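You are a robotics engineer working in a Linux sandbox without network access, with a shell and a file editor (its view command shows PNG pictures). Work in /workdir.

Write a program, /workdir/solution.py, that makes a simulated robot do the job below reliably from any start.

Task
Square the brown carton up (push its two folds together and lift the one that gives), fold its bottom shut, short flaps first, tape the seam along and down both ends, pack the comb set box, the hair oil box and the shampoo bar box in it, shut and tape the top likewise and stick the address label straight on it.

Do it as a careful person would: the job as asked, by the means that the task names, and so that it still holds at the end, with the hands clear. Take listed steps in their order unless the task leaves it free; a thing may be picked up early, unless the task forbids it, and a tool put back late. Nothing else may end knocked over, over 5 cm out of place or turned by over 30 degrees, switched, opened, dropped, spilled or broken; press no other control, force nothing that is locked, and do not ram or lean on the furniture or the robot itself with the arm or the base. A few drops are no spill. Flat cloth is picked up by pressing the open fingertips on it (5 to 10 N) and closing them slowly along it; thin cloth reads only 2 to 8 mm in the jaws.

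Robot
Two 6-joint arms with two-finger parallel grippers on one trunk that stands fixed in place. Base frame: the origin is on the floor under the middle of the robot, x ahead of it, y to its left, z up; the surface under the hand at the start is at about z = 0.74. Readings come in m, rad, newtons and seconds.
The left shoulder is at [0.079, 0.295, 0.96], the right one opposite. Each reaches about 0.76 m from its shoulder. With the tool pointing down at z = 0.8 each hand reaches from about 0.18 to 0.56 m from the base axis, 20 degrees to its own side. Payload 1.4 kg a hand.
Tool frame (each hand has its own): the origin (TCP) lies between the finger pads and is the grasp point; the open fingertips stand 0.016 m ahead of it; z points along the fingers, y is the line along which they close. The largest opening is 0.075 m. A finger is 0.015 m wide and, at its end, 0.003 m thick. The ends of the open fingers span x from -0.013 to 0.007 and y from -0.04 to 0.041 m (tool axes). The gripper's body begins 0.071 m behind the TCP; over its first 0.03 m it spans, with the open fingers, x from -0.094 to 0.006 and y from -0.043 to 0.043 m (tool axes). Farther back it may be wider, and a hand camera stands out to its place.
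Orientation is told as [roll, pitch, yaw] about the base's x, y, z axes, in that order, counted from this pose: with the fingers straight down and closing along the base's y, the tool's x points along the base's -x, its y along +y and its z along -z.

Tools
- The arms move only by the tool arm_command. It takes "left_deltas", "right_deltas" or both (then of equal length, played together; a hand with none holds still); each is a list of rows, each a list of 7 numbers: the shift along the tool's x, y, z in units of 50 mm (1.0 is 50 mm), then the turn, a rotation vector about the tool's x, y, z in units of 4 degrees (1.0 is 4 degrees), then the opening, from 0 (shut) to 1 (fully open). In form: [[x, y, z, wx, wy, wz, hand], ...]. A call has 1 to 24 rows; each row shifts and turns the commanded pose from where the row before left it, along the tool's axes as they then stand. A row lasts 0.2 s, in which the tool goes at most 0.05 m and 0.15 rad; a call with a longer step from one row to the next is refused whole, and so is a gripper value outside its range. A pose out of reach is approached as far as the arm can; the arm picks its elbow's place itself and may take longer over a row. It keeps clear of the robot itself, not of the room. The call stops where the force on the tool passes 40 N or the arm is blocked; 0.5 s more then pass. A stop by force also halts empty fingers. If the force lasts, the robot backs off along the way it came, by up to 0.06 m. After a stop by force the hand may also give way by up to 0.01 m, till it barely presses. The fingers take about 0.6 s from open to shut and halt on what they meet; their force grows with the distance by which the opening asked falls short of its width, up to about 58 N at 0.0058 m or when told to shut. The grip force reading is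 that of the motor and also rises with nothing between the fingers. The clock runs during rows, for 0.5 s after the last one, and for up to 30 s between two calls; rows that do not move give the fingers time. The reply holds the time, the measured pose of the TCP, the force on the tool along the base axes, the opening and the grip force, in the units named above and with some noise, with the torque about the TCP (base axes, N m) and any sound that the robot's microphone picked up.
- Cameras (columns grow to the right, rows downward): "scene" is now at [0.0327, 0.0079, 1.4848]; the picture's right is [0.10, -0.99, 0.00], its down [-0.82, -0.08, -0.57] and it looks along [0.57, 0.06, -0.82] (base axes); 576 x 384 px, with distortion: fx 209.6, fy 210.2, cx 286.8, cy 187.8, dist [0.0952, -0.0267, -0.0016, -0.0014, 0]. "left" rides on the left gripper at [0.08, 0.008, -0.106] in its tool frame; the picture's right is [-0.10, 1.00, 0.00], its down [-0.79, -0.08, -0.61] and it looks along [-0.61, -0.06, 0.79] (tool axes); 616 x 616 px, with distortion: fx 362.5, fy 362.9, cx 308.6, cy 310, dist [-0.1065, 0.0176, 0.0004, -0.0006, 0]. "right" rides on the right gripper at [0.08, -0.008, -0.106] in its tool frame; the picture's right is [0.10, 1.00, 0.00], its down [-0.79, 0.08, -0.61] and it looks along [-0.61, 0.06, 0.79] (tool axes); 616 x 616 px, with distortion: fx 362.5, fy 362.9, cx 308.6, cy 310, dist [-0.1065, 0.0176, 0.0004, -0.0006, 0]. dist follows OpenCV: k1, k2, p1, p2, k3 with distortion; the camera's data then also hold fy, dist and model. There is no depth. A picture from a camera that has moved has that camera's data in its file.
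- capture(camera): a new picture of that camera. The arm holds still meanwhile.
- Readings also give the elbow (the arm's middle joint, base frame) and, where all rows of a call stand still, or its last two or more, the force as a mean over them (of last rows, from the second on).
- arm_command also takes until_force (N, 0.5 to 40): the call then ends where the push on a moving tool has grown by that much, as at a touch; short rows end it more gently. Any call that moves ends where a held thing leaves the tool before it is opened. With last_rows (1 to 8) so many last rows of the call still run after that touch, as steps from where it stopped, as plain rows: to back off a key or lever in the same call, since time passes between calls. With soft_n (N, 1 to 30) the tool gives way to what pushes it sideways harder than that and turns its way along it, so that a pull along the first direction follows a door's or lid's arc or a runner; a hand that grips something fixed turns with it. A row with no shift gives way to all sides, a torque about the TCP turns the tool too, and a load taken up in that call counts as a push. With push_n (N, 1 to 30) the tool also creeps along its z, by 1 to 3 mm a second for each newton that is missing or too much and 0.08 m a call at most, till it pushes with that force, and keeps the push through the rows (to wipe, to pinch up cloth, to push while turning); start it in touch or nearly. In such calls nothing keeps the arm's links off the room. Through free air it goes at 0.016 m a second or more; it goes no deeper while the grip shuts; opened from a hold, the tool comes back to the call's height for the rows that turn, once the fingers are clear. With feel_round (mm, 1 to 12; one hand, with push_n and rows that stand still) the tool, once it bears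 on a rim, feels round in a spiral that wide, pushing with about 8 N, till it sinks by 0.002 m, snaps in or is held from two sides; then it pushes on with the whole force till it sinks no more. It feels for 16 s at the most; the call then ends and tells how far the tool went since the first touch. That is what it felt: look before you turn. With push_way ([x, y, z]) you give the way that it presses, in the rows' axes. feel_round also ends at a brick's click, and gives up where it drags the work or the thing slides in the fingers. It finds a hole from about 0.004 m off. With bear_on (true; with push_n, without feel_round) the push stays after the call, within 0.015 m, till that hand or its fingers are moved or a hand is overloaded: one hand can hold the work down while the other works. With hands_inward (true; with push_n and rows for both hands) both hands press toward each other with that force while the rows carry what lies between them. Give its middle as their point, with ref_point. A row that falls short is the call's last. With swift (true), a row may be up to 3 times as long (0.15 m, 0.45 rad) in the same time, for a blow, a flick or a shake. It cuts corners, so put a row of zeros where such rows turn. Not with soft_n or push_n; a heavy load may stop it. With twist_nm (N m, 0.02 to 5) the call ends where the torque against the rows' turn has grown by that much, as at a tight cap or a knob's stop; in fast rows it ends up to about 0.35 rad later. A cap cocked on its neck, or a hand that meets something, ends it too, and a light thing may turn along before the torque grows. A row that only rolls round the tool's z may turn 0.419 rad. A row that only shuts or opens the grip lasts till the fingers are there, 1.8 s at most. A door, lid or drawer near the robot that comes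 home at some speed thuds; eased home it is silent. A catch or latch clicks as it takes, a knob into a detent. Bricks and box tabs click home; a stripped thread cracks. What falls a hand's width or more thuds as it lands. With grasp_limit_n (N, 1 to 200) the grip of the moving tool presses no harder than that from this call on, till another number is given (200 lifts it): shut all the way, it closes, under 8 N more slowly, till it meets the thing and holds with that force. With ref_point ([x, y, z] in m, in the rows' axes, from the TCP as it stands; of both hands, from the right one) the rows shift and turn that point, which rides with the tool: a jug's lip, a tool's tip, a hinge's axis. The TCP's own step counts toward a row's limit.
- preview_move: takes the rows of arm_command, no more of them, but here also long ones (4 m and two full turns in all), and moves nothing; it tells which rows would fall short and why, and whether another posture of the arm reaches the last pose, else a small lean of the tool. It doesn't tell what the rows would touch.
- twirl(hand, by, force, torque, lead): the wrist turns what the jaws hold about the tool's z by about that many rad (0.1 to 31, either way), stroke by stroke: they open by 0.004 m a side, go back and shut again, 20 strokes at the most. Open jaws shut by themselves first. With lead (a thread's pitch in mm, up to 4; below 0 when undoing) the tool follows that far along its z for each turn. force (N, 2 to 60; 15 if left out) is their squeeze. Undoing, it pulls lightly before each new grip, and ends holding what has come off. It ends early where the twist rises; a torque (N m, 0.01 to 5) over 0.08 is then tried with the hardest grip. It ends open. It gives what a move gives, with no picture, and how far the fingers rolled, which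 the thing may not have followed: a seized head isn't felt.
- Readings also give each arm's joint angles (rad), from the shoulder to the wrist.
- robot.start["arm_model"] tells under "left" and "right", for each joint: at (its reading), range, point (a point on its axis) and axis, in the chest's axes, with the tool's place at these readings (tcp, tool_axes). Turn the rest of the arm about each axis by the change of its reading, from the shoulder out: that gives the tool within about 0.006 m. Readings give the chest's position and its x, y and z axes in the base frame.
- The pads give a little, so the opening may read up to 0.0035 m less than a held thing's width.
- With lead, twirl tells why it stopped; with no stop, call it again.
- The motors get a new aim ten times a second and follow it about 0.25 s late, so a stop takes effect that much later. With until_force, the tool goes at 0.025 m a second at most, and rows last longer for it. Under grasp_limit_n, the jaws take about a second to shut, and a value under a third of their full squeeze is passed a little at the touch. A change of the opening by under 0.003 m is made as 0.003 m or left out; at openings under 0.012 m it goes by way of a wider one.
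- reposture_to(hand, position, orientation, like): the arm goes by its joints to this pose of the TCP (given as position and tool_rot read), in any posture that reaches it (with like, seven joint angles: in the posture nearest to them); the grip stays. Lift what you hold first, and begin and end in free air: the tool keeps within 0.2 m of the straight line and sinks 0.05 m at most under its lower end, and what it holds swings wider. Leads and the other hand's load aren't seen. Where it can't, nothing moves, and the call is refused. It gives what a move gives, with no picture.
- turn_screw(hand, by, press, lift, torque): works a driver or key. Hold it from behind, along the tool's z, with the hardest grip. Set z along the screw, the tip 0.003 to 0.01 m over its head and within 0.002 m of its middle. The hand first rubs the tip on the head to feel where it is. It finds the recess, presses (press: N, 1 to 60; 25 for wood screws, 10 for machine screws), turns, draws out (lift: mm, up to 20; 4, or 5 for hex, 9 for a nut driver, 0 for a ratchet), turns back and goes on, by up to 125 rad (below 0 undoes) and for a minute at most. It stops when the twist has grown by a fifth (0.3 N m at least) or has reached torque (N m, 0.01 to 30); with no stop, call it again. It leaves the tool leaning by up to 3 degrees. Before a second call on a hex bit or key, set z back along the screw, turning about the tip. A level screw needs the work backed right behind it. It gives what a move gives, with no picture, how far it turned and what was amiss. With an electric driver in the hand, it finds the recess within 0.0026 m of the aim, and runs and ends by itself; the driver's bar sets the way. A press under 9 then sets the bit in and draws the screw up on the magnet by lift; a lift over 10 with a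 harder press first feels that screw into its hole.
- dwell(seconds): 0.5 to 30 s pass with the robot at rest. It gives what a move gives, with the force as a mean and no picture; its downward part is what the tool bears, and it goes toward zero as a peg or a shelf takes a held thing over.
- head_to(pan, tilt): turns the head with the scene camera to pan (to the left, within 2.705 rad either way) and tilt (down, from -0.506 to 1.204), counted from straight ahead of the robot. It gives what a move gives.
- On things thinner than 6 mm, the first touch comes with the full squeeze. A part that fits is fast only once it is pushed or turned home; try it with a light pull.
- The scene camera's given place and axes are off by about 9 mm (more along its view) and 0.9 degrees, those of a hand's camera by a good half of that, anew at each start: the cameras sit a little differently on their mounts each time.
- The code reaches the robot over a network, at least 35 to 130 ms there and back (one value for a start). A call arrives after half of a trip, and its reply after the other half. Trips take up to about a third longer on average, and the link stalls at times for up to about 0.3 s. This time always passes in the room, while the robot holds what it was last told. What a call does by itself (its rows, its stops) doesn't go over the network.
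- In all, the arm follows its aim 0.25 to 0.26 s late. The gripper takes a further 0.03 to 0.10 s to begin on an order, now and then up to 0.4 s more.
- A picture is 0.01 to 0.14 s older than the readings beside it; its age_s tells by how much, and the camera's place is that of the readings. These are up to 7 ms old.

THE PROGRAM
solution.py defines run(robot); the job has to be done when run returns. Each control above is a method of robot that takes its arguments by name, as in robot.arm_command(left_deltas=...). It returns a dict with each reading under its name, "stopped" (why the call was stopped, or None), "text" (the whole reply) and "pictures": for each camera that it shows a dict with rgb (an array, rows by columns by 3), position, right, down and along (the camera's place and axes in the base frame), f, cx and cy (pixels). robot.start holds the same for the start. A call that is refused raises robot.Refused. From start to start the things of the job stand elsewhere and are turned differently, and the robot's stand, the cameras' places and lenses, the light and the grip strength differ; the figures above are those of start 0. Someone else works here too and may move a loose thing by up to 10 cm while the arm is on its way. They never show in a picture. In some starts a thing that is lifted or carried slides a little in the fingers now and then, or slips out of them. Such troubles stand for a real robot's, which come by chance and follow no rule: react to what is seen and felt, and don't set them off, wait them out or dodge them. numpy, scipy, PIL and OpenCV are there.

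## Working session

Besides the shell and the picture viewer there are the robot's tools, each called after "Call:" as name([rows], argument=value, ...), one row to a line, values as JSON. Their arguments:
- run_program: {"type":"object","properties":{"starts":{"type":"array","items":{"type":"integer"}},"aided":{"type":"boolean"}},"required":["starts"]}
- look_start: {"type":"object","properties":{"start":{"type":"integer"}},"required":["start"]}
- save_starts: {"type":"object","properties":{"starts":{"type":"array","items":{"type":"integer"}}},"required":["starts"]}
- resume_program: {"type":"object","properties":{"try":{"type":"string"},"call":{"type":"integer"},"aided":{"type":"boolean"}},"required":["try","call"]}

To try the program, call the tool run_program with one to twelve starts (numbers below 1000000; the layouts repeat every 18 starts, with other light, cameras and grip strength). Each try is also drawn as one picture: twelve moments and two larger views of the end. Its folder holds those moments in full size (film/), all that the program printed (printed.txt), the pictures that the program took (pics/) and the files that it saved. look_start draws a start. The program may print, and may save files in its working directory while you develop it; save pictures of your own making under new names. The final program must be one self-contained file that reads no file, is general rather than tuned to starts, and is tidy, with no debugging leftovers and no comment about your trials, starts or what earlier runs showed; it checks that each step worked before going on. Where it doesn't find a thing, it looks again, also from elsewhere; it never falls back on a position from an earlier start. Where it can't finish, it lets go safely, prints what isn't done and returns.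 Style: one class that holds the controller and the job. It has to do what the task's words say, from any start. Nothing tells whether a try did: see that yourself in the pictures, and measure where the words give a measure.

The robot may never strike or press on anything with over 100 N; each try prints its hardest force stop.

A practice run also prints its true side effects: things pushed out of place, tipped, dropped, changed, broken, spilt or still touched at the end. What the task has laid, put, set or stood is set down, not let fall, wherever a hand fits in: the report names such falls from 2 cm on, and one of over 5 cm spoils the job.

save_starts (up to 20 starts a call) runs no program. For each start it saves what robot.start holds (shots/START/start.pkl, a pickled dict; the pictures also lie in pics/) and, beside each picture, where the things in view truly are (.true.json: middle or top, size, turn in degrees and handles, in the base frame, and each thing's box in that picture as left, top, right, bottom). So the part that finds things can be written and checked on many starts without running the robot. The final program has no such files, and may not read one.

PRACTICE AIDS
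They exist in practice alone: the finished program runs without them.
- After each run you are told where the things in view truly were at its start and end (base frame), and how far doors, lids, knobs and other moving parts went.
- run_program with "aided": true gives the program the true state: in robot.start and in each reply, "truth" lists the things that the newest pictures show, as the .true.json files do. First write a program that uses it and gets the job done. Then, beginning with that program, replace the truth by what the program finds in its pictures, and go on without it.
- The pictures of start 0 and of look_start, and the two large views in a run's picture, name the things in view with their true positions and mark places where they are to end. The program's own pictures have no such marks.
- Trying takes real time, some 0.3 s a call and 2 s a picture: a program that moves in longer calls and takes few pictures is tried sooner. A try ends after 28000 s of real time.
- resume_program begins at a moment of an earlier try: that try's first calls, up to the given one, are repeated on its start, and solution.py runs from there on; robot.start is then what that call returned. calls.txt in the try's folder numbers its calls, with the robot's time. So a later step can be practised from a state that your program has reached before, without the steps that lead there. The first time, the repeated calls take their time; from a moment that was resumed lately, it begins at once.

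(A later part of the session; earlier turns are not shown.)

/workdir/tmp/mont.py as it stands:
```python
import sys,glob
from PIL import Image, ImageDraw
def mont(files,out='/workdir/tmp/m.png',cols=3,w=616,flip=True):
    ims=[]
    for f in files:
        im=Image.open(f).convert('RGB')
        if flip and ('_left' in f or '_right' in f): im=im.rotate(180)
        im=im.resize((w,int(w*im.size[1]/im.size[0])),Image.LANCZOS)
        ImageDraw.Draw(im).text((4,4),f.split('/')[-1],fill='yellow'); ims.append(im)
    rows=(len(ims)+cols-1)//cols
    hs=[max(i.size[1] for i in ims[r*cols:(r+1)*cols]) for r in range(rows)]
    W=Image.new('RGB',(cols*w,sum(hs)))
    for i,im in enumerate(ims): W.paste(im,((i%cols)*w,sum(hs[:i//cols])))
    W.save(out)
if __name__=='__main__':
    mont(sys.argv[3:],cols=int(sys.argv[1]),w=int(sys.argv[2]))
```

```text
truly, at the start (base frame, m): brown carton middle [0.366, 0.101, 0.742], turned -86.0 degrees; comb set box middle [0.261, 0.355, 0.753], turned 88.0 degrees; brown carton inside top [0.322, 0.098, 0.828], turned -86.0 degrees; hair oil box middle [0.337, 0.308, 0.76], turned -93.0 degrees; shampoo bar box middle [0.424, 0.287, 0.756], turned -92.0 degrees; address label middle [0.506, 0.295, 0.815], turned -88.0 degrees; brown carton back bottom flap middle [0.285, -0.075, 0.752], turned to 0.0 degrees (shut 90.0, open 0.0); brown carton front bottom flap middle [0.273, 0.094, 0.742], turned to 0.0 degrees (shut 90.0, open 0.0); brown carton left bottom flap middle [0.274, 0.13, 0.749], turned to 0.0 degrees (shut 90.0, open 0.0); brown carton back wall middle [0.378, -0.068, 0.752], turned to 178.0 degrees (shut 90.0, open 0.0); brown carton left wall middle [0.364, 0.136, 0.749], turned to 2.0 degrees (shut 90.0, open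 0.0); brown carton back top flap middle [0.472, -0.061, 0.752], turned to 0.0 degrees (shut 90.0, open 0.0); brown carton front top flap middle [0.46, 0.108, 0.742], turned to 0.0 degrees (shut 90.0, open 0.0); brown carton left top flap middle [0.453, 0.143, 0.749], turned to 0.0 degrees (shut 90.0, open 0.0); label feeder middle [0.532, 0.296, 0.777], turned -88.0 degrees; red tape gun middle [0.388, -0.332, 0.769], turned -16.0 degrees
truly, at the end (base frame, m): brown carton middle [0.485, -0.014, 0.792], turned -44.0 degrees; address label middle [0.453, -0.053, 0.845], turned -134.0 degrees; brown carton back top flap middle [0.399, -0.112, 0.843], turned to 90.2 degrees (shut 90.0, open 0.0); brown carton back wall middle [0.369, -0.143, 0.792], turned to 92.1 degrees (shut 90.0, open 0.0); red tape gun middle [0.385, -0.329, 0.769], turned -15.0 degrees; brown carton left top flap middle [0.371, -0.022, 0.834], turned to 97.0 degrees (shut 90.0, open 0.0); brown carton right top flap middle [0.483, -0.134, 0.839], turned to 89.9 degrees (shut 90.0, open 0.0); brown carton left wall middle [0.339, 0.006, 0.792], turned to 87.9 degrees (shut 90.0, open 0.0); brown carton front top flap middle [0.455, -0.045, 0.843], turned to 90.0 degrees (shut 90.0, open 0.0); brown carton back bottom flap middle [0.399, -0.112, 0.742], turned to 90.0 degrees (shut 90.0, open 0.0); brown carton right wall middle [0.515, -0.163, 0.792], turned to 87.9 degrees (shut 90.0, open 0.0); label feeder middle [0.532, 0.296, 0.777], turned -88.0 degrees
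truly, parts that move: brown carton back bottom flap turns from 90 (shut) to 0 (open) degrees: 0 at the start, -10.1 to 90.5 on the way, 90 at the end; brown carton front bottom flap turns from 90 (shut) to 0 (open) degrees: 0 at the start, -0.5 to 90.6 on the way, 90.3 at the end; brown carton left bottom flap turns from 90 (shut) to 0 (open) degrees: 0 at the start, -0.2 to 162.5 on the way, 89.7 at the end; brown carton back wall turns from 90 (shut) to 0 (open) degrees: 178 at the start, 46.4 to 178 on the way, 92.1 at the end; brown carton left wall turns from 90 (shut) to 0 (open) degrees: 2 at the start, 2 to 133.6 on the way, 87.9 at the end; brown carton back top flap turns from 90 (shut) to 0 (open) degrees: 0 at the start, -0.3 to 90.3 on the way, 90.2 at the end; brown carton front top flap turns from 90 (shut) to 0 (open) degrees: 0 at the start, -6.1 to 90 on the way, 90 at the end; brown carton left top flap turns from 90 (shut) to 0 (open) degrees: 0 at the start, 0 to 160.3 on the way, 97 at the end

start 109: the program ran to its end; ended at 323 s after 194 calls; force stops 0; side effects: none; picture: runs/089_start109/film.png
truly, at the start (base frame, m): brown carton middle [0.38, 0.006, 0.742], turned -87.0 degrees; comb set box middle [0.314, 0.233, 0.753], turned -89.0 degrees; brown carton inside top [0.335, 0.004, 0.828], turned -87.0 degrees; hair oil box middle [0.383, 0.217, 0.76], turned -86.0 degrees; shampoo bar box middle [0.467, 0.212, 0.756], turned -99.0 degrees; address label middle [0.554, 0.223, 0.815], turned -94.0 degrees; brown carton front bottom flap middle [0.286, 0.001, 0.742], turned to 0.0 degrees (shut 90.0, open 0.0); brown carton left bottom flap middle [0.288, 0.036, 0.749], turned to 0.0 degrees (shut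 90.0, open 0.0); brown carton back bottom flap middle [0.295, -0.168, 0.752], turned to 0.0 degrees (shut 90.0, open 0.0); brown carton left wall middle [0.378, 0.041, 0.749], turned to 2.0 degrees (shut 90.0, open 0.0); brown carton back wall middle [0.389, -0.164, 0.752], turned to 178.0 degrees (shut 90.0, open 0.0); brown carton left top flap middle [0.468, 0.046, 0.749], turned to 0.0 degrees (shut 90.0, open 0.0); brown carton front top flap middle [0.474, 0.011, 0.742], turned to 0.0 degrees (shut 90.0, open 0.0); brown carton back top flap middle [0.482, -0.159, 0.752], turned to 0.0 degrees (shut 90.0, open 0.0); label feeder middle [0.58, 0.221, 0.777], turned -94.0 degrees; red tape gun middle [0.443, -0.355, 0.769], turned 2.0 degrees
truly, at the end (base frame, m): brown carton middle [0.496, 0.011, 0.742], turned -101.0 degrees; comb set box middle [0.314, 0.233, 0.753], turned -89.0 degrees; brown carton inside top [0.452, 0.02, 0.828], turned -101.0 degrees; hair oil box middle [0.383, 0.217, 0.76], turned -86.0 degrees; shampoo bar box middle [0.467, 0.212, 0.756], turned -99.0 degrees; address label middle [0.554, 0.223, 0.815], turned -94.0 degrees; brown carton back bottom flap middle [0.379, -0.1, 0.854], turned to 0.0 degrees (shut 90.0, open 0.0); brown carton right bottom flap middle [0.373, -0.155, 0.797], turned to 1.1 degrees (shut 90.0, open 0.0); brown carton back wall middle [0.471, -0.117, 0.854], turned to 140.5 degrees (shut 90.0, open 0.0); brown carton right wall middle [0.461, -0.172, 0.796], turned to 39.5 degrees (shut 90.0, open 0.0); brown carton left bottom flap middle [0.418, 0.082, 0.799], turned to 1.4 degrees (shut 90.0, open 0.0); red tape gun middle [0.379, -0.466, 0.769], turned 45.0 degrees; brown carton back top flap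 middle [0.564, -0.135, 0.854], turned to 0.0 degrees (shut 90.0, open 0.0); brown carton right top flap middle [0.549, -0.189, 0.796], turned to 0.2 degrees (shut 90.0, open 0.0); brown carton front bottom flap middle [0.404, 0.029, 0.742], turned to 0.1 degrees (shut 90.0, open 0.0); brown carton left wall middle [0.506, 0.066, 0.799], turned to 39.5 degrees (shut 90.0, open 0.0)
truly, parts that move: brown carton front bottom flap turns from 90 (shut) to 0 (open) degrees: 0 at the start, 0 to 0.4 on the way, 0.1 at the end; brown carton left bottom flap turns from 90 (shut) to 0 (open) degrees: 0 at the start, 0 to 1.4 on the way, 1.4 at the end; brown carton back bottom flap turns from 90 (shut) to 0 (open) degrees: 0 at the start, 0 to 0 on the way, 0 at the end; brown carton left wall turns from 90 (shut) to 0 (open) degrees: 2 at the start, 2 to 99.5 on the way, 39.5 at the end; brown carton back wall turns from 90 (shut) to 0 (open) degrees: 178 at the start, 80.5 to 178 on the way, 140.5 at the end; brown carton left top flap turns from 90 (shut) to 0 (open) degrees: 0 at the start, 0 to 0 on the way, 0 at the end; brown carton front top flap turns from 90 (shut) to 0 (open) degrees: 0 at the start, 0 to 0 on the way, 0 at the end; brown carton back top flap turns from 90 (shut) to 0 (open) degrees: 0 at the start, 0 to 0 on the way, 0 at the end

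start 111: the program ran to its end; ended at 1452 s after 982 calls; force stops 0; side effects: none; picture: runs/089_start111/film.png
truly, at the start (base frame, m): brown carton middle [0.501, -0.043, 0.742], turned -104.0 degrees; comb set box middle [0.345, 0.205, 0.753], turned -90.0 degrees; brown carton inside top [0.457, -0.032, 0.828], turned -104.0 degrees; hair oil box middle [0.412, 0.267, 0.76], turned -85.0 degrees; shampoo bar box middle [0.505, 0.205, 0.756], turned -90.0 degrees; address label middle [0.599, 0.205, 0.815], turned -90.0 degrees; brown carton front bottom flap middle [0.41, -0.02, 0.742], turned to 0.0 degrees (shut 90.0, open 0.0); brown carton left bottom flap middle [0.422, 0.013, 0.749], turned to 0.0 degrees (shut 90.0, open 0.0); brown carton back bottom flap middle [0.368, -0.185, 0.752], turned to 0.0 degrees (shut 90.0, open 0.0); brown carton right bottom flap middle [0.364, -0.22, 0.745], turned to -0.0 degrees (shut 90.0, open 0.0); brown carton left wall middle [0.509, -0.008, 0.749], turned to 2.0 degrees (shut 90.0, open 0.0); brown carton back wall middle [0.459, -0.207, 0.752], turned to 178.0 degrees (shut 90.0, open 0.0); label feeder middle [0.625, 0.205, 0.777], turned -90.0 degrees; brown carton left top flap middle [0.596, -0.03, 0.749], turned to 0.0 degrees (shut 90.0, open 0.0); brown carton front top flap middle [0.592, -0.065, 0.742], turned to 0.0 degrees (shut 90.0, open 0.0); brown carton back top flap middle [0.55, -0.23, 0.752], turned to 0.0 degrees (shut 90.0, open 0.0)
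truly, at the end (base frame, m): brown carton middle [0.483, -0.009, 0.792], turned -41.0 degrees; address label middle [0.449, -0.058, 0.845], turned -132.0 degrees; brown carton back top flap middle [0.403, -0.112, 0.843], turned to 90.2 degrees (shut 90.0, open 0.0); brown carton back wall middle [0.374, -0.145, 0.792], turned to 92.3 degrees (shut 90.0, open 0.0); brown carton left top flap middle [0.37, -0.024, 0.834], turned to 96.5 degrees (shut 90.0, open 0.0); brown carton right top flap middle [0.487, -0.129, 0.839], turned to 89.9 degrees (shut 90.0, open 0.0); brown carton left wall middle [0.336, 0.003, 0.792], turned to 87.7 degrees (shut 90.0, open 0.0); brown carton front top flap middle [0.455, -0.042, 0.843], turned to 90.1 degrees (shut 90.0, open 0.0); brown carton back bottom flap middle [0.403, -0.112, 0.742], turned to 90.0 degrees (shut 90.0, open 0.0); brown carton right wall middle [0.521, -0.156, 0.792], turned to 87.7 degrees (shut 90.0, open 0.0); red tape gun middle [0.489, -0.445, 0.769], turned 11.0 degrees
truly, parts that move: brown carton front bottom flap turns from 90 (shut) to 0 (open) degrees: 0 at the start, 0 to 90.6 on the way, 90.1 at the end; brown carton left bottom flap turns from 90 (shut) to 0 (open) degrees: 0 at the start, -1.9 to 160.9 on the way, 89.7 at the end; brown carton back bottom flap turns from 90 (shut) to 0 (open) degrees: 0 at the start, -10.6 to 90.1 on the way, 90 at the end; brown carton right bottom flap turns from 90 (shut) to 0 (open) degrees: -0 at the start, -0 to 155.3 on the way, 89.7 at the end; brown carton left wall turns from 90 (shut) to 0 (open) degrees: 2 at the start, 2 to 134.1 on the way, 87.7 at the end; brown carton back wall turns from 90 (shut) to 0 (open) degrees: 178 at the start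, 45.9 to 178 on the way, 92.3 at the end; brown carton left top flap turns from 90 (shut) to 0 (open) degrees: 0 at the start, -0.6 to 159.6 on the way, 96.5 at the end; brown carton front top flap turns from 90 (shut) to 0 (open) degrees: 0 at the start, -7 to 90.1 on the way, 90.1 at the end

start 120: the program ran to its end; ended at 1560 s after 1022 calls; force stops 0; side effects: none; picture: runs/089_start120/film.png
truly, at the start (base frame, m): brown carton middle [0.49, -0.001, 0.742], turned -99.0 degrees; comb set box middle [0.343, 0.225, 0.753], turned 102.0 degrees; brown carton inside top [0.446, 0.007, 0.828], turned -99.0 degrees; hair oil box middle [0.425, 0.255, 0.76], turned -90.0 degrees; shampoo bar box middle [0.504, 0.261, 0.756], turned -101.0 degrees; address label middle [0.607, 0.243, 0.815], turned -79.0 degrees; brown carton front bottom flap middle [0.398, 0.014, 0.742], turned to 0.0 degrees (shut 90.0, open 0.0); brown carton back bottom flap middle [0.371, -0.153, 0.752], turned to 0.0 degrees (shut 90.0, open 0.0); brown carton left bottom flap middle [0.407, 0.048, 0.749], turned to 0.0 degrees (shut 90.0, open 0.0); brown carton left wall middle [0.496, 0.034, 0.749], turned to 2.0 degrees (shut 90.0, open 0.0); brown carton back wall middle [0.463, -0.168, 0.752], turned to 178.0 degrees (shut 90.0, open 0.0); label feeder middle [0.633, 0.248, 0.777], turned -79.0 degrees; brown carton front top flap middle [0.583, -0.016, 0.742], turned to 0.0 degrees (shut 90.0, open 0.0); brown carton left top flap middle [0.585, 0.02, 0.749], turned to 0.0 degrees (shut 90.0, open 0.0); brown carton back top flap middle [0.556, -0.183, 0.752], turned to 0.0 degrees (shut 90.0, open 0.0); red tape gun middle [0.462, -0.373,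 0.769], turned 9.0 degrees
truly, at the end (base frame, m): brown carton middle [0.49, -0.021, 0.792], turned -44.0 degrees; address label middle [0.453, -0.063, 0.845], turned -135.0 degrees; brown carton back top flap middle [0.403, -0.119, 0.843], turned to 90.2 degrees (shut 90.0, open 0.0); brown carton back wall middle [0.373, -0.15, 0.792], turned to 92.2 degrees (shut 90.0, open 0.0); brown carton left top flap middle [0.376, -0.029, 0.833], turned to 97.9 degrees (shut 90.0, open 0.0); brown carton right top flap middle [0.487, -0.142, 0.839], turned to 89.9 degrees (shut 90.0, open 0.0); brown carton front top flap middle [0.46, -0.052, 0.843], turned to 90.1 degrees (shut 90.0, open 0.0); brown carton left wall middle [0.344, 0.0, 0.792], turned to 87.8 degrees (shut 90.0, open 0.0); brown carton back bottom flap middle [0.403, -0.119, 0.742], turned to 90.0 degrees (shut 90.0, open 0.0); red tape gun middle [0.462, -0.375, 0.769], turned 9.0 degrees; brown carton right wall middle [0.519, -0.171, 0.792], turned to 87.8 degrees (shut 90.0, open 0.0)
truly, parts that move: brown carton front bottom flap turns from 90 (shut) to 0 (open) degrees: 0 at the start, 0 to 90.7 on the way, 90 at the end; brown carton back bottom flap turns from 90 (shut) to 0 (open) degrees: 0 at the start, -11.6 to 90.3 on the way, 90 at the end; brown carton left bottom flap turns from 90 (shut) to 0 (open) degrees: 0 at the start, -1 to 161.4 on the way, 89.7 at the end; brown carton left wall turns from 90 (shut) to 0 (open) degrees: 2 at the start, 2 to 134.2 on the way, 87.8 at the end; brown carton back wall turns from 90 (shut) to 0 (open) degrees: 178 at the start, 45.8 to 178 on the way, 92.2 at the end; brown carton front top flap turns from 90 (shut) to 0 (open) degrees: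 0 at the start, -8.5 to 90.1 on the way, 90.1 at the end; brown carton left top flap turns from 90 (shut) to 0 (open) degrees: 0 at the start, 0 to 161.8 on the way, 97.9 at the end; brown carton back top flap turns from 90 (shut) to 0 (open) degrees: 0 at the start, -0.1 to 90.3 on the way, 90.2 at the end

start 122: the program ran to its end; ended at 2042 s after 1124 calls; force stops 0; side effects: none; picture: runs/089_start122/film.png
truly, at the start (base frame, m): brown carton middle [0.488, -0.066, 0.742], turned -111.0 degrees; comb set box middle [0.34, 0.193, 0.753], turned -78.0 degrees; brown carton inside top [0.446, -0.05, 0.828], turned -111.0 degrees; hair oil box middle [0.445, 0.191, 0.76], turned -89.0 degrees; shampoo bar box middle [0.515, 0.264, 0.756], turned -86.0 degrees; address label middle [0.613, 0.204, 0.815], turned -83.0 degrees; brown carton front bottom flap middle [0.4, -0.032, 0.742], turned to 0.0 degrees (shut 90.0, open 0.0); brown carton back bottom flap middle [0.34, -0.191, 0.752], turned to 0.0 degrees (shut 90.0, open 0.0); brown carton left bottom flap middle [0.417, -0.001, 0.749], turned to 0.0 degrees (shut 90.0, open 0.0); brown carton back wall middle [0.427, -0.225, 0.752], turned to 178.0 degrees (shut 90.0, open 0.0); brown carton left wall middle [0.501, -0.033, 0.749], turned to 2.0 degrees (shut 90.0, open 0.0); label feeder middle [0.639, 0.207, 0.777], turned -83.0 degrees; brown carton front top flap middle [0.576, -0.099, 0.742], turned to 0.0 degrees (shut 90.0, open 0.0); brown carton left top flap middle [0.585, -0.065, 0.749], turned to 0.0 degrees (shut 90.0, open 0.0); brown carton back top flap middle [0.515, -0.258, 0.752], turned to 0.0 degrees (shut 90.0, open 0.0)
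truly, at the end (base frame, m): brown carton middle [0.49, -0.007, 0.792], turned -42.0 degrees; comb set box middle [0.497, -0.05, 0.76], turned -44.0 degrees; hair oil box middle [0.413, -0.14, 0.767], turned -42.0 degrees; shampoo bar box middle [0.455, -0.095, 0.763], turned -41.0 degrees; address label middle [0.613, 0.204, 0.815], turned -83.0 degrees; brown carton back top flap middle [0.402, -0.114, 0.869], turned to 53.3 degrees (shut 90.0, open 0.0); brown carton back wall middle [0.379, -0.14, 0.792], turned to 92.3 degrees (shut 90.0, open 0.0); brown carton left top flap middle [0.377, -0.019, 0.833], turned to 97.8 degrees (shut 90.0, open 0.0); brown carton right top flap middle [0.492, -0.127, 0.84], turned to 88.9 degrees (shut 90.0, open 0.0); brown carton left wall middle [0.344, 0.009, 0.792], turned to 87.7 degrees (shut 90.0, open 0.0); brown carton front top flap middle [0.467, -0.032, 0.869], turned to 52.4 degrees (shut 90.0, open 0.0); brown carton right wall middle [0.525, -0.155, 0.792], turned to 87.7 degrees (shut 90.0, open 0.0)
truly, parts that move: brown carton front bottom flap turns from 90 (shut) to 0 (open) degrees: 0 at the start, 0 to 90.6 on the way, 90.1 at the end; brown carton back bottom flap turns from 90 (shut) to 0 (open) degrees: 0 at the start, -11.2 to 90.3 on the way, 90 at the end; brown carton left bottom flap turns from 90 (shut) to 0 (open) degrees: 0 at the start, 0 to 160.9 on the way, 89.7 at the end; brown carton back wall turns from 90 (shut) to 0 (open) degrees: 178 at the start, 46.5 to 178 on the way, 92.3 at the end; brown carton left wall turns from 90 (shut) to 0 (open) degrees: 2 at the start, 2 to 133.5 on the way, 87.7 at the end; brown carton front top flap turns from 90 (shut) to 0 (open) degrees: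 0 at the start, -7.6 to 89.6 on the way, 52.4 at the end; brown carton left top flap turns from 90 (shut) to 0 (open) degrees: 0 at the start, -0.8 to 161.5 on the way, 97.8 at the end; brown carton back top flap turns from 90 (shut) to 0 (open) degrees: 0 at the start, -0.8 to 90.3 on the way, 53.3 at the end

start 110: the program ran to its end; ended at 1806 s after 1218 calls; force stops 0; side effects: none; picture: runs/089_start110/film.png
truly, at the start (base frame, m): brown carton middle [0.424, -0.039, 0.742], turned -78.0 degrees; comb set box middle [0.336, 0.202, 0.753], turned -88.0 degrees; brown carton inside top [0.38, -0.048, 0.828], turned -78.0 degrees; hair oil box middle [0.43, 0.223, 0.76], turned -88.0 degrees; shampoo bar box middle [0.511, 0.222, 0.756], turned -78.0 degrees; address label middle [0.595, 0.255, 0.815], turned -91.0 degrees; brown carton front bottom flap middle [0.332, -0.058, 0.742], turned to 0.0 degrees (shut 90.0, open 0.0); brown carton left bottom flap middle [0.328, -0.023, 0.749], turned to 0.0 degrees (shut 90.0, open 0.0); brown carton back bottom flap middle [0.367, -0.225, 0.752], turned to 0.0 degrees (shut 90.0, open 0.0); brown carton left wall middle [0.416, -0.005, 0.749], turned to 2.0 degrees (shut 90.0, open 0.0); brown carton back wall middle [0.459, -0.205, 0.752], turned to 178.0 degrees (shut 90.0, open 0.0); brown carton left top flap middle [0.504, 0.014, 0.749], turned to 0.0 degrees (shut 90.0, open 0.0); brown carton front top flap middle [0.515, -0.019, 0.742], turned to 0.0 degrees (shut 90.0, open 0.0); brown carton back top flap middle [0.551, -0.185, 0.752], turned to 0.0 degrees (shut 90.0, open 0.0); red tape gun middle [0.463, -0.389, 0.769], turned 5.0 degrees; label feeder middle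 [0.621, 0.254, 0.777], turned -91.0 degrees
truly, at the end (base frame, m): brown carton middle [0.486, -0.009, 0.792], turned -42.0 degrees; address label middle [0.454, -0.054, 0.845], turned -132.0 degrees; brown carton back top flap middle [0.404, -0.111, 0.843], turned to 90.2 degrees (shut 90.0, open 0.0); brown carton back wall middle [0.375, -0.143, 0.792], turned to 92.3 degrees (shut 90.0, open 0.0); brown carton left top flap middle [0.373, -0.022, 0.835], turned to 95.2 degrees (shut 90.0, open 0.0); brown carton right top flap middle [0.488, -0.13, 0.839], turned to 90.0 degrees (shut 90.0, open 0.0); brown carton left wall middle [0.339, 0.005, 0.792], turned to 87.7 degrees (shut 90.0, open 0.0); brown carton front top flap middle [0.457, -0.041, 0.843], turned to 90.3 degrees (shut 90.0, open 0.0); brown carton back bottom flap middle [0.404, -0.111, 0.742], turned to 90.0 degrees (shut 90.0, open 0.0); red tape gun middle [0.458, -0.391, 0.769], turned 6.0 degrees; brown carton right wall middle [0.521, -0.157, 0.792], turned to 87.7 degrees (shut 90.0, open 0.0)
truly, parts that move: brown carton front bottom flap turns from 90 (shut) to 0 (open) degrees: 0 at the start, -1.5 to 90.6 on the way, 90.1 at the end; brown carton left bottom flap turns from 90 (shut) to 0 (open) degrees: 0 at the start, -0.5 to 160.8 on the way, 89.7 at the end; brown carton back bottom flap turns from 90 (shut) to 0 (open) degrees: 0 at the start, -9 to 90.4 on the way, 90 at the end; brown carton left wall turns from 90 (shut) to 0 (open) degrees: 2 at the start, 2 to 135 on the way, 87.7 at the end; brown carton back wall turns from 90 (shut) to 0 (open) degrees: 178 at the start, 45 to 178 on the way, 92.3 at the end; brown carton left top flap turns from 90 (shut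) to 0 (open) degrees: 0 at the start, 0 to 157.3 on the way, 95.2 at the end; brown carton front top flap turns from 90 (shut) to 0 (open) degrees: 0 at the start, -0.5 to 90.3 on the way, 90.3 at the end; brown carton back top flap turns from 90 (shut) to 0 (open) degrees: 0 at the start, 0 to 90.3 on the way, 90.2 at the end
```

```bash
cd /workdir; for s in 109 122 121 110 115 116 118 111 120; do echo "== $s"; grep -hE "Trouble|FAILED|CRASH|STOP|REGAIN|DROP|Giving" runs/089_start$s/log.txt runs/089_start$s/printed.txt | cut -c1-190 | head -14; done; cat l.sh
```

```text
== 109
   #143 STOP open_up+33 None ['left hand out of reach, approached as far as the arm can: row 3 (row 3: the arm would meet the other arm; short by 0.022 m and 0.0 rad)'] {'left': 0.026, 'righ
Trouble in trying to square the carton up: the arms were stopped (left hand out of reach, approached as far as the arm can: row 3 (row 3: the arm would meet the other arm).
   #150 REGAIN left
Trouble in trying to square the carton up: there is no room for it.
Trouble in trying to square the carton up: there is no room for it.
Trouble in trying to square the carton up: there is no room for it.
Trouble in trying to square the carton up: there is no room for it.
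FAILED could not square the carton up
== 122
   #804 STOP tape_seam+26 stopped in row 10 (right hand): the held thing left the tool; the commanded pose is now the measured one [] {'left': 0.079, 'right': 0.324}
Trouble in trying to tape the seam: the arms were stopped (stopped in row 10 (right hand): the held thing left the tool).
Trouble in trying to lay the gun ready: there is no room for it.
Trouble in trying to lay the gun ready: there is no room for it.
Trouble in trying to lay the gun ready: there is no room for it.
Trouble in trying to lay the gun ready: there is no room for it.
Trouble in trying to lay the gun ready: there is no room for it.
Trouble in trying to tape the seam: could not lay the gun ready.
Trouble in trying to lay the gun ready: there is no room for it.
Trouble in trying to lay the gun ready: there is no room for it.
Trouble in trying to lay the gun ready: there is no room for it.
Trouble in trying to lay the gun ready: there is no room for it.
Trouble in trying to lay the gun ready: there is no room for it.
Trouble in trying to tape the seam: could not lay the gun ready.
== 121
   #123 STOP open_up+23 None ["left hand out of reach, approached as far as the arm can: row 21 (row 21: the arm would meet the robot's body; short by 0.005 m and 0.017 rad)"] {'left': 0.007
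   #152 REGAIN left
   #685 STOP draw_box+8 None ["left hand out of reach, approached as far as the arm can: row 11 (row 11: the arm would meet the robot's body; short by 0.009 m and 0.035 rad)"] {'left': 0.009
   #695 STOP draw_box+11 None ["left hand out of reach, approached as far as the arm can: row 5 (row 5: the arm would meet the robot's body; short by 0.008 m and 0.017 rad)"] {'left': 0.021,
Trouble in trying to pack the comb set box: the arms were stopped (left hand out of reach, approached as far as the arm can: row 5 (row 5: the arm would meet the robot's body).
   #702 REGAIN left
   #713 STOP draw_box+8 None ["left hand out of reach, approached as far as the arm can: row 10 (row 10: the arm would meet the robot's body; short by 0.006 m and 0.017 rad)"] {'left': 0.01,
   #723 STOP draw_box+11 None ["left hand out of reach, approached as far as the arm can: row 5 (row 5: the arm would meet the robot's body; short by 0.011 m and 0.017 rad)"] {'left': 0.022,
Trouble in trying to pack the comb set box: the arms were stopped (left hand out of reach, approached as far as the arm can: row 5 (row 5: the arm would meet the robot's body).
   #730 REGAIN left
   #741 STOP draw_box+8 None ["left hand out of reach, approached as far as the arm can: row 11 (row 11: the arm would meet the robot's body; short by 0.003 m and 0.017 rad)"] {'left': 0.006
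   #752 REGAIN left
Trouble in trying to pack the shampoo bar box: something is in the hand's way.
   #1014 STOP stow_box+23 None ["left hand out of reach, approached as far as the arm can: row 1 (row 1: the arm can't take that pose from this posture; short by 0.0 m and 0.07 rad)"] {'left
== 110
Trouble in trying to bend the left flap: the left flap jams.
Trouble in trying to bend the left flap: the left flap jams.
Trouble in trying to bend the left flap: the left flap jams.
   #613 STOP take_box+24 stopped in row 4 (left hand): the held thing left the tool; the commanded pose is now the measured one [] {'left': 0.006, 'right': 0.003}
Trouble in trying to pack the comb set box: the arms were stopped (stopped in row 4 (left hand): the held thing left the tool).
Trouble in trying to pack the comb set box: the comb set box has been moved.
   #683 STOP stow_box+18 stopped in row 8 (left hand): the held thing left the tool; the commanded pose is now the measured one [] {'left': 0.345, 'right': 0.002}
Trouble in trying to pack the comb set box: the arms were stopped (stopped in row 8 (left hand): the held thing left the tool).
== 115
Trouble in trying to turn the carton over: the carton has been moved.
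== 116
Trouble in trying to pack the shampoo bar box: the shampoo bar box has been moved.
== 118
== 111
== 120
   #583 STOP take_box+24 stopped in row 4 (left hand): the held thing left the tool; the commanded pose is now the measured one [] {'left': 0.007, 'right': 0.001}
Trouble in trying to pack the shampoo bar box: the arms were stopped (stopped in row 4 (left hand): the held thing left the tool).
#!/bin/bash
# l.sh run [from to]: log without / with per-move detail
f=/workdir/runs/$1/log.txt
if [ -z "$2" ]; then grep -v '^       \.' $f | cut -c1-${W:-200}; else awk -v a=$2 -v b=$3 'match($0,/#[0-9]+/){n=substr($0,RSTART+1,RLENGTH-1)+0} n>=a&&n<=b' $f | sed 's/^ *//' | cut -c1-${W:-200}; fi
```

```bash
cd /workdir && W=230 ./l.sh 089_start109 | sed -n '8,40p'; echo ======; W=230 ./l.sh 089_start125 | sed -n '3,45p'
```

```text
  SEE #100 p45 carton q [0.96] [0.376 0.008] 3.0 [2. 0. 0. 0. 0.] TRUE W=2  off [-4.  2.] 0.0 tilt 0
 DO #100 slide_flat 0.00 along=0.0661 tilt=13.1 lean=16.6 x=0.486 y=-0.0329 yaw=-4.31 
    glance #106 p48 carton q [0.8] [0.376 0.008] 3.0 [2. 0. 0. 0. 0.] TRUE W=2  off [-4.  2.] 0.0 tilt 0
  SEE #120 p51 carton q [0.99] [ 0.482 -0.033] -5.3 [1. 0. 0. 0. 0.] TRUE W=2  off [-2.  2.] 0.7 tilt 0
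 DO #120 open_up(133,) 0.02 along=-0.0474 tilt=20 lean=21 pitch=52.2 swing=5.08 pin=-0.0196 
    glance #126 p54 carton q [0.91] [ 0.482 -0.033] -5.3 [1. 0. 0. 0. 0.] TRUE W=2  off [-2.  2.] 0.7 tilt 0
   #143 STOP open_up+33 None ['left hand out of reach, approached as far as the arm can: row 3 (row 3: the arm would meet the other arm; short by 0.022 m and 0.0 rad)'] {'left': 0.026, 'right': 0.027}
Trouble in trying to square the carton up: the arms were stopped (left hand out of reach, approached as far as the arm can: row 3 (row 3: the arm would meet the other arm).
   #150 REGAIN left
  SEE #154 p57 carton q [0.15, 0.78] [0.493 0.013] -10.8 [39.  0.  0.  0.  0.] TRUE W=40 lb=1 rb=1 off [-3.  2.] 0.2 tilt 0
 DO #154 open_up(133,) 41.09 along=-0.0197 tilt=24.9 lean=24.4 pitch=49.9 swing=8.72 pin=-0.0181 carton-hair oil box=26.1@open_up+40 carton-feeder=13.4@open_up+40 carton-label=1.0@open_up+40 carton-shampoo bar box=0.6@open_up+40
Trouble in trying to square the carton up: there is no room for it.
  SEE #164 p60 carton q [0.8] [0.492 0.013] -10.7 [39.  0.  0.  0.  0.] TRUE W=40 lb=1 rb=1 off [-4.  2.] 0.3 tilt 0
 DO #164 open_up(133,) 43.98 along=-0.0208 tilt=24 lean=23.2 pitch=49.7 swing=12 pin=-0.0201 carton-hair oil box=27.3@open_up+40 carton-feeder=15.1@open_up+40 carton-label=1.0@open_up+40 carton-shampoo bar box=0.6@open_up+40
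Trouble in trying to square the carton up: there is no room for it.
  SEE #174 p63 carton q [0.78] [0.492 0.013] -10.8 [40.  0.  0.  0.  0.] TRUE W=40 lb=1 rb=1 off [-4.  2.] 0.2 tilt 0
 DO #174 open_up(133,) 39.79 along=-0.0198 tilt=25.7 lean=26.2 pitch=49.1 swing=14.6 pin=-0.0187 carton-hair oil box=25.5@open_up+40 carton-feeder=12.7@open_up+40 carton-label=1.0@open_up+40 carton-shampoo bar box=0.6@open_up+40
Trouble in trying to square the carton up: there is no room for it.
  SEE #184 p66 carton q [0.77] [0.492 0.013] -10.7 [39.  0.  0.  0.  0.] TRUE W=40 lb=1 rb=1 off [-4.  2.] 0.3 tilt 0
 DO #184 open_up(133,) 39.27 along=-0.0164 tilt=25.3 lean=24.4 pitch=49.5 swing=11.4 pin=-0.0182 carton-hair oil box=24.5@open_up+40 carton-feeder=13.2@open_up+40 carton-label=1.0@open_up+40 carton-shampoo bar box=0.6@open_up+40
Trouble in trying to square the carton up: there is no room for it.
  SEE #194 p69 carton q [0.8] [0.492 0.013] -10.7 [40.  0.  0.  0.  0.] TRUE W=40 lb=1 rb=1 off [-4.  2.] 0.3 tilt 0
FAILED could not square the carton up
======
  SEE #67 p36 gun q [0.94] [ 0.109 -0.564] -35.2  off [-4.  2.] -1.2 tilt 0
 DO #67 moved('move_gun', 0, 'then') 0.00 to_x=0.246 to_y=-0.688 to_yaw=35 tilt=0.492 lean=12.5 lift_tilt=1.07 
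    glance #72 p39 gun q [0.55] [ 0.11  -0.566] -35.4  off [-3. -0.] -1.4 tilt 0
  SEE #100 p42 gun q [0.87] [ 0.246 -0.679] 39.0  off [-4. -0.] -0.0 tilt 0
=== MARK 1 at call 100 t=136 cpu=49
  SEE #106 p45 carton q [0.97] [ 0.387 -0.261] -32.1 [2. 0. 0. 0. 0.] TRUE W=2  off [-1.  2.] -0.1 tilt 0
 DO #106 open_up(133,) 1.31 along=0.0225 tilt=20.4 lean=5 pitch=60.3 swing=34.5 pin=0.00964 carton-shampoo bar box=0.8@open_up+40 carton-feeder=0.2@open_up+40
    glance #112 p48 carton q [0.85] [ 0.387 -0.261] -32.1 [2. 0. 0. 0. 0.] TRUE W=2  off [-1.  2.] -0.1 tilt 0
  SEE #150 p57 carton q [0.12, 0.52, 0.0, 0.56, 0.0, 0.54, 0.14, 0.49, 0.1, 0.49, 0.06, 0.47, 0.14, 0.43, 0.11, 0.54, 0.14, 0.48] [ 0.43  -0.235] -28.7 [3. 0. 0. 0. 0.] TRUE W=4 bb=-1 ft=1 rb=1 off [ 8. -0.] -1.7 tilt 6
 DO #150 slide_flat 15.84 along=-0.09 tilt=30 lean=8.24 x=0.337 y=-0.298 yaw=-41.6 right-body=13.9@slide_flat+18 carton-shampoo bar box=1.3@slide_flat+10 carton-gun=0.7@slide_flat+10
Trouble in trying to square the carton up: there is no room for it.
  SEE #160 p60 carton q [0.61, 0.56, 0.29] [ 0.427 -0.234] -27.6 [2. 0. 0. 0. 0.] TRUE W=4 bb=-1 ft=1 rb=1 off [5. 1.] -0.6 tilt 6
 DO #160 slide_flat 15.29 along=-0.09 tilt=30 lean=7.94 x=0.339 y=-0.295 yaw=-41.5 right-body=13.9@slide_flat+18 carton-shampoo bar box=1.0@slide_flat+10 carton-gun=0.4@slide_flat+10
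Trouble in trying to square the carton up: there is no room for it.
  SEE #169 p63 carton q [0.61, 0.61, 0.42] [ 0.426 -0.234] -27.5 [2. 0. 0. 0. 0.] TRUE W=4 bb=-1 ft=1 rb=1 off [4. 1.] -0.5 tilt 6
 DO #169 slide_flat 15.19 along=-0.09 tilt=30 lean=7.45 x=0.339 y=-0.294 yaw=-41.3 right-body=13.9@slide_flat+19 carton-shampoo bar box=0.9@slide_flat+10 carton-gun=0.4@slide_flat+10
Trouble in trying to square the carton up: there is no room for it.
  SEE #178 p66 carton q [0.61, 0.6, 0.41] [ 0.426 -0.234] -27.6 [2. 0. 0. 0. 0.] TRUE W=4 bb=-1 ft=1 rb=1 off [4. 1.] -0.6 tilt 6
 DO #178 slide_flat 15.21 along=-0.09 tilt=30 lean=7.45 x=0.339 y=-0.294 yaw=-41.3 right-body=13.9@slide_flat+19 carton-shampoo bar box=0.9@slide_flat+10 carton-gun=0.4@slide_flat+10
Trouble in trying to square the carton up: there is no room for it.
  SEE #187 p69 carton q [0.58, 0.59, 0.39] [ 0.426 -0.234] -27.5 [2. 0. 0. 0. 0.] TRUE W=4 bb=-1 ft=1 rb=1 off [4. 1.] -0.5 tilt 6
FAILED could not square the carton up
```

```bash
cd /workdir && W=250 ./l.sh 089_start109 126 146; echo =====; W=250 ./l.sh 089_start125 112 140; grep -n "STOP\|DO " runs/089_start143/log.txt | cut -c1-250 | head -5; python3 tmp/mont.py 3 520 runs/089_start125/pics/*0{46,47,48,49,50,51}*.png 2>/dev/null; ls runs/089_start125/pics | sed -n 45,54p
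```

```text
glance #126 p54 carton q [0.91] [ 0.482 -0.033] -5.3 [1. 0. 0. 0. 0.] TRUE W=2  off [-2.  2.] 0.7 tilt 0
.#127 open_up+26 l miss [-1.  0.  1.] F [ 2. -0. -2.] w 0 r miss [-2. -0. -1.] F [ 1.  0. -2.] w 75
.#132 press+1 l miss [-4.  0. -2.] F [ 3. -0. -9.] w 0
.#133 pin_lip+9 l miss [-1. -0. -3.] F [ 1.  0. -0.] w 0
.#138 pin_lip+11 l miss [-1. -1.  0.] F [ 2. -0. -2.] w 0
.#139 press+1 l miss [-4. -1.  1.] F [  3.  -1. -10.] w 0
.#140 open_up+29 r miss [ -3. -13.  -0.] F [ 4.  4. -8.] w 75
.#141 open_up+30 r miss [ 1. -6.  1.] F [ 1.  2. -2.] w 75
.#142 open_up+32 r miss [1. 1. 4.] F [ 1.  0. -6.] w 75
#143 STOP open_up+33 None ['left hand out of reach, approached as far as the arm can: row 3 (row 3: the arm would meet the other arm; short by 0.022 m and 0.0 rad)'] {'left': 0.026, 'right': 0.027}
Trouble in trying to square the carton up: the arms were stopped (left hand out of reach, approached as far as the arm can: row 3 (row 3: the arm would meet the other arm).
.#144 back_off+3 l miss [-0.  0. -0.] F [ 0.  0. -0.] w 0 r miss [1. 0. 2.] F [-0. -0.  0.] w 75
.#146 back_off+13 l miss [-2.  1.  2.] F [-0.  0.  1.] w 0
=====
glance #112 p48 carton q [0.85] [ 0.387 -0.261] -32.1 [2. 0. 0. 0. 0.] TRUE W=2  off [-1.  2.] -0.1 tilt 0
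.#113 open_up+26 l miss [ 1. -1.  4.] F [ 1. -3. -4.] w 0 r miss [-1.  1. -1.] F [ 0.  0. -1.] w 75
.#118 press+1 l miss [1. 0. 7.] F [  2.  -6. -15.] w 0
.#119 pin_lip+9 l miss [-0.  1. -3.] F [-1.  3.  4.] w 0
.#124 pin_lip+11 l miss [-1.  1. -0.] F [ 0. -1. -1.] w 0
.#125 press+1 l miss [-0.  1. 10.] F [  3.  -7. -16.] w 0
.#126 open_up+29 r miss [-5. -9.  1.] F [ 2.  2. -3.] w 75
.#127 open_up+30 r miss [ 1.  0. -0.] F [ 0.  0. -1.] w 75
.#128 open_up+32 r miss [-2. -3. -5.] F [-0.  0. -2.] w 75
.#129 open_up+33 l miss [-1.  3. -3.] F [-1.  2.  2.] w 0
.#130 open_up+38 r miss [ 1. -0.  1.] F [ 0.  0. -2.] w 75
.#132 open_up+43 r miss [-0.  0.  0.] F [-0. -1.  4.] w 75
4: DO #67 moved('move_gun', 0, 'then') 0.00 to_x=0.242 to_y=-0.67 to_yaw=34.4 tilt=-0.593 lean=15.3 lift_tilt=-0.178 
8:   #78 STOP grip_gun+14 stopped in row 3 (right hand): the force on the tool passed its limit at 40 N (the readings are from after the stop); the commanded pose is now the me [] {'left': 0.001, 'right': 0.009}
14: DO #88 moved('move_gun', 0, 'then') 0.00 to_x=0.242 to_y=-0.67 to_yaw=34.4 tilt=-0.593 lean=15.3 lift_tilt=-0.178 
29: DO #128 open_up(133,) 1.47 along=0.05 tilt=10 lean=14.8 pitch=61 swing=35 pin=0.007 carton-shampoo bar box=0.8@open_up+40 right-gun=0.4@open_up+29 carton-feeder=0.2@open_up+40
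30:   #129 STOP open_up+23 None ["left hand out of reach, approached as far as the arm can: row 17 (row 17: the arm would meet the robot's body; short by 0.003 m and 0.0 rad)"] {'left': 0.006, 'right': 0.001}
042_left.json
042_left.png
043_right.json
043_right.png
047_left.json
047_left.png
048_right.json
048_right.png
049_scene.json
049_scene.png
```

```bash
cd /workdir && cat dev.py | cut -c1-260
```

```text
# ---- development wrapper: logging, marks
import pickle, time, os, sys, traceback
np.set_printoptions(precision=3, suppress=True, linewidth=220, legacy='1.25')
LOG=open('log.txt','w',buffering=1)
def print(*a):
    LOG.write(' '.join(map(str,a))+'\n')
def nm(f): return getattr(f,'__name__',None) or f.func.__name__+str(tuple(round(a,3) if isinstance(a,float) else getattr(a,'__name__','then') if callable(a) else a for a in f.args))
def caller(skip=('judge','move','travel','both','sweep','stand','play','call','wait','grip','settle','dwell','follow','send')):
    f=sys._getframe(2)
    while f.f_code.co_name in skip: f=f.f_back
    return f'{f.f_code.co_name}+{f.f_lineno-f.f_code.co_firstlineno}'
TRUE={'carton':'brown carton','label':'address label','gun':'red tape gun'}
class Dev(CartonPacker):
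    where={}
    def __init__(s, robot):
        s.n=0; s.pic=0; s.truth={}; s.cpu=time.process_time(); s.stage=0
        if 'RESUME' in globals():
            s.robot=robot; s.state=robot.start
            s.restore(RESUME); s.pic=0
        else: super().__init__(robot)
    def call(s,name,**k):
        if s.rehearsing: return s.state
        r=super().call(name,**k); s.n+=1
        if name=='reposture_to': print(f'   #{s.n} REGAIN',k['hand'])
        if name=='capture': s.pic+=1
        if r['stopped'] or 'out of reach' in r['text']: print(f'   #{s.n} STOP',caller(),str(r['stopped'])[:150],[l[:170] for l in r['text'].split('\n') if 'out of reach' in l],{h:(np.linalg.norm(s.command[h][:3,3]-s.reading(h)[:3,3]).round(3)) for h in HANDS}
        for l in r['text'].split('\n'):
            if l.startswith('heard'): print(f'     ~#{s.n}',caller(),l[:90])
        if r.get('truth'): s.truth.update({x['name']:{**x,'call':s.n} for x in r['truth']})
        return r
    def play(s,rows):
        super().play(rows)
        w=caller()
        if not w.startswith(('withdraw','survey')): print(f'       .#{s.n}',w,*[f"{h[0]} miss {(s.miss(h)*1e3).round(0)} F {felt(s,h)} w {s.width(h)*1e3:.0f}" for h in rows])
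    def strain(s,w,m,c):
        if s.tolerated==np.inf and max(0,1-m/c)**2>s.strains.get(w,0): s.where[w]=caller()
        super().strain(w,m,c)
    def top(c): return ' '.join(f"{'-'.join(k) if isinstance(k,tuple) else k}={v:.1f}@{c.where.get(k)}" for k,v in sorted(c.strains.items(),key=lambda t:-t[1]) if v>.15)
    def do(s,step,**k):
        st,v=s.plan(step,**k)
        print(f" DO #{s.n} {nm(step)} {st:.2f}",*[f'{a}={b:.3g}' for a,b in v.items()],s.top())
        s.check(st<MOST_STRAIN,'there is no room for it');step(**v)
    def told(s,name):
        t=s.truth.get(TRUE.get(name,name));x=s.things[name]
        out=f'{x[:2]} {x[5]:.1f} '+(str(x[6:].round(0)) if name=='carton' else '')
        if not t or t['call']<s.n-3: return out+' (no truth)'
        c=np.array(t['centre'][:2]);yaw=t['yaw']+(0 if name=='gun' else 90)
        if name=='carton':
            T=s.truth;W=[v['now'] if 'back' not in n else 180-v['now'] for n,v in T.items() if n.endswith('wall') and v['call']>=s.n-3]
            if s.stance!='lying': c=min((c+k*(rot(Z,yaw)@X)[:2]*.085 for k in(1,-1)),key=lambda p:np.linalg.norm(p-x[:2]))
            out+=f" TRUE W={W[0] if W else -1:.0f} "+' '.join(sorted(f"{''.join(w[0] for w in n.split()[2:4])}={v['now']:.0f}" for n,v in T.items() if n.endswith('flap') and abs(v['now'])>.5))
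        return out+f" off {((x[:2]-c)*1e3).round(0)} {wrapped(x[5]-yaw,180):.1f} tilt {t['tilt']}"+(f" z {t['centre'][2]} mine {x[2:5]} {x[6:]}" if name!='carton' and (t['tilt']>5 or x[3]) else '')
    def locate(s,name,views):
        s.q=super().locate(name,views);s.qs.append(round(s.q,2));s.dviews=views;return s.q
    def dump(s,name):
        pickle.dump(({k:getattr(s,k) for k in('things','fixtures','errors','table_corner','stance','table_colour','held','colours')},s.before,[{k:v for k,v in w.items() if k not in('rgb','valid','clear')} for w in s.dviews],s.pic),open(f'obs_{s.n}.pkl','wb'))
    def observe(s,name):
        if s.rehearsing: return super().observe(name)
        s.qs=[];s.before=s.things[name]
        try: super().observe(name)
        finally:
            print(f'  SEE #{s.n} p{s.pic} {name} q',s.qs,s.told(name))
            if s.qs: s.dump(name)
    def glance(s,name):
        if s.rehearsing: return
        s.qs=[];s.before=s.things[name]
        try: super().glance(name)
        finally: print(f'    glance #{s.n} p{s.pic} {name} q',s.qs,s.told(name));s.dump(name)
    def tape_contrast(s):
        r=super().tape_contrast();print(f'  TAPE #{s.n} p{s.pic}',' '.join('.' if np.isinf(x) else f'{x*100:.0f}' for x in np.concatenate(r)));return r
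    def packed_share(s,name):
        r=super().packed_share(name);print(f'  PACKED #{s.n}',name,round(r,2));return r
    def mark(s,name):
        d={k:v for k,v in s.__dict__.items() if k not in('robot','cpu','dviews') and not callable(v)}; d['state']={k:v for k,v in s.state.items() if k!='pictures'}
        pickle.dump(d,open(f'mark_{name}.pkl','wb')); print(f'=== MARK {name} at call {s.n} t={s.state["time_s"]:.0f} cpu={time.process_time()-s.cpu:.0f}')
    def restore(s,what):
        run_,name=what.split()
        s.__dict__.update(pickle.load(open(f'/workdir/runs/{run_}/mark_{name}.pkl','rb')))
        for k in BOXES:
            if k in s.things and len(s.things[k])==6: s.things[k]=np.r_[s.things[k],BOXES[k]];s.last_seen[k]=s.stance,s.things[k]
    drops=[]
    def send(s,deltas,sent=None):
        if s.rehearsing or not s.drops or not sent: return super().send(deltas,sent)
        stage,name,k=s.drops[0];h='right' if name=='gun' else 'left'
        s.carry=getattr(s,'carry',0)+(h in sent) if s.held[h]==name and s.stage>=stage else 0
        if s.carry<k: return super().send(deltas,sent)
        n=max(1,int(len(sent[h])*(.3+.7*((s.n*.618)%1))));super().send({a:r[:n] for a,r in deltas.items()})
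        for a in sent: s.opening[a],s.push[a],s.command[a]=sent[a][n-1];s.aim[a]=s.tool(a)
        s.drops=s.drops[1:];print(f'  DROP #{s.n}',name,caller(),n,len(sent[h]),s.aim[h][:3,3])
        super().send({h+'_deltas':[[0]*6+[.9]]});s.wait(2);super().send({h+'_deltas':[[0]*7]});s.opening[h]=0;s.carry=0;s.state={**s.state,'stopped':'dropped'}
        raise Failed('let fall on purpose')
def felt(c,h):
    """force that the working point exerts, from the springs' deflection"""
    q=c.joints_for(h,c.reading(h))[0];qc=c.joints_for(h,c.command[h])[0]
    tau=(qc-q)*JOINT_STIFFNESS-c.torques(h,q,(c.load[h][0]*Z,c.load[h][1]))
    J=np.column_stack([c.torques(h,q,(e,c.working_point[h])) for e in np.eye(3)]);w=1/(JOINT_FRICTION*JOINT_STIFFNESS)
    return np.linalg.lstsq(J*w[:,None],tau*w,rcond=None)[0].round(0)
def torque(c,h):
    q=c.joints_for(h,c.reading(h))[0];qc=c.joints_for(h,c.command[h])[0];f,P,A=c.links(h,q)
    return ' T '+str(np.linalg.solve(np.hstack([np.cross(A,f[:3,3]-P),A]),(qc-q)*JOINT_STIFFNESS)[3:].round(2))
def job(c,last=99):
    if 'RESUME' not in globals():
        c.survey();print(list(c.fixtures));c.mark(0)
    for i,(what,st) in enumerate(c.stages()):
        if c.stage<=i<last: st();c.stage=i+1;c.mark(i+1)
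def run(robot):
    try: experiment(Dev(robot))
    except Failed as e: print('FAILED',e)
    except Exception: print('CRASH',traceback.format_exc())
def resync(c,run_,call):
    c.__dict__.update(pickle.load(open(f'/workdir/runs/{run_}/obs_{call}.pkl','rb'))[0]);c.state=c.robot.start;c.n=call
    for h in HANDS: c.command[h]=c.reading(h);c.aim[h]=c.tool(h);c.drag[h]=np.zeros(6);c.push[h]=np.zeros(3);c.opening[h]=c.width(h);c.regain_command(h)
```

```bash
cd /workdir && grep -n "def peek" -A12 -r exp/*.py steps.py old 2>/dev/null | head -20; W=200 ./l.sh 089_start143 136 160; ls runs/089_start125/film; python3 tmp/mont.py 3 500 runs/089_start125/film/*0[5-9]*.png runs/089_start125/film/*10*.png
```

```text
old/dev.py:135:def peek_pose(c,h,target,direction,dist=.2):
old/dev.py-136-    d=unit(direction);best=None
old/dev.py-137-    for a in range(0,360,10):
old/dev.py-138-        R0=tool_axes(d,unit(np.cross(d,(.3,.5,.8))))@rot(Z,a)@rot(Y,18)
old/dev.py-139-        T=pose(np.asarray(target)-dist*d-R0@(.08,0,-.106),R0);m=c.reach(h,[T])
old/dev.py-140-        B=c.balls(h,T,.075);m=min(m,.3,10*c.body_gap(h,*B),10*(B[0][:,2]-B[1]-.76).min())-.02*(R0[:,0]@Z<0)
old/dev.py-141-        if best is None or m>best[0]: best=m,T
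old/dev.py-142-    return best[1]
old/dev.py:143:def peek(c,h,target,direction,dist=.2):
old/dev.py-144-    c.move(**{h:[(f,.075) for f in route(c,h,peek_pose(c,h,target,direction,dist))]});c.cap(h)
old/dev.py-145-import inspect
old/dev.py-146-EXP0=inspect.currentframe().f_lineno
.#136 open_up+26 l miss [ 2. -3.  2.] F [ 0. -1. -1.] w 0 r miss [-2.  3. -1.] F [ 0.  0. -1.] w 75
.#141 press+1 l miss [ 1. -1.  6.] F [  1.  -4. -13.] w 0
.#142 pin_lip+9 l miss [ 1. -3. -4.] F [-2.  7.  7.] w 0
.#147 pin_lip+11 l miss [-0. -4.  0.] F [-1.  1.  1.] w 0
.#148 press+1 l miss [ 0. -4.  9.] F [  2.  -5. -13.] w 0
.#149 open_up+29 r miss [-6. -9.  5.] F [ 3.  1. -6.] w 75
.#150 open_up+30 r miss [ 1. -1.  0.] F [ 0.  0. -1.] w 75
.#151 open_up+32 r miss [-5. -1. -3.] F [-0. -0.  0.] w 75
.#152 open_up+33 l miss [ 2.  1. -6.] F [-1.  4.  5.] w 0
.#153 open_up+38 r miss [-1.  0. -2.] F [ 0. -0. -1.] w 75
.#155 open_up+43 r miss [-1.  1. -0.] F [-1. -0.  4.] w 75
#158 REGAIN left
00_0s.png
01_17s.png
02_32s.png
03_51s.png
04_104s.png
05_117s.png
06_141s.png
07_189s.png
08_233s.png
09_291s.png
10_358s.png
11_401s.png
```

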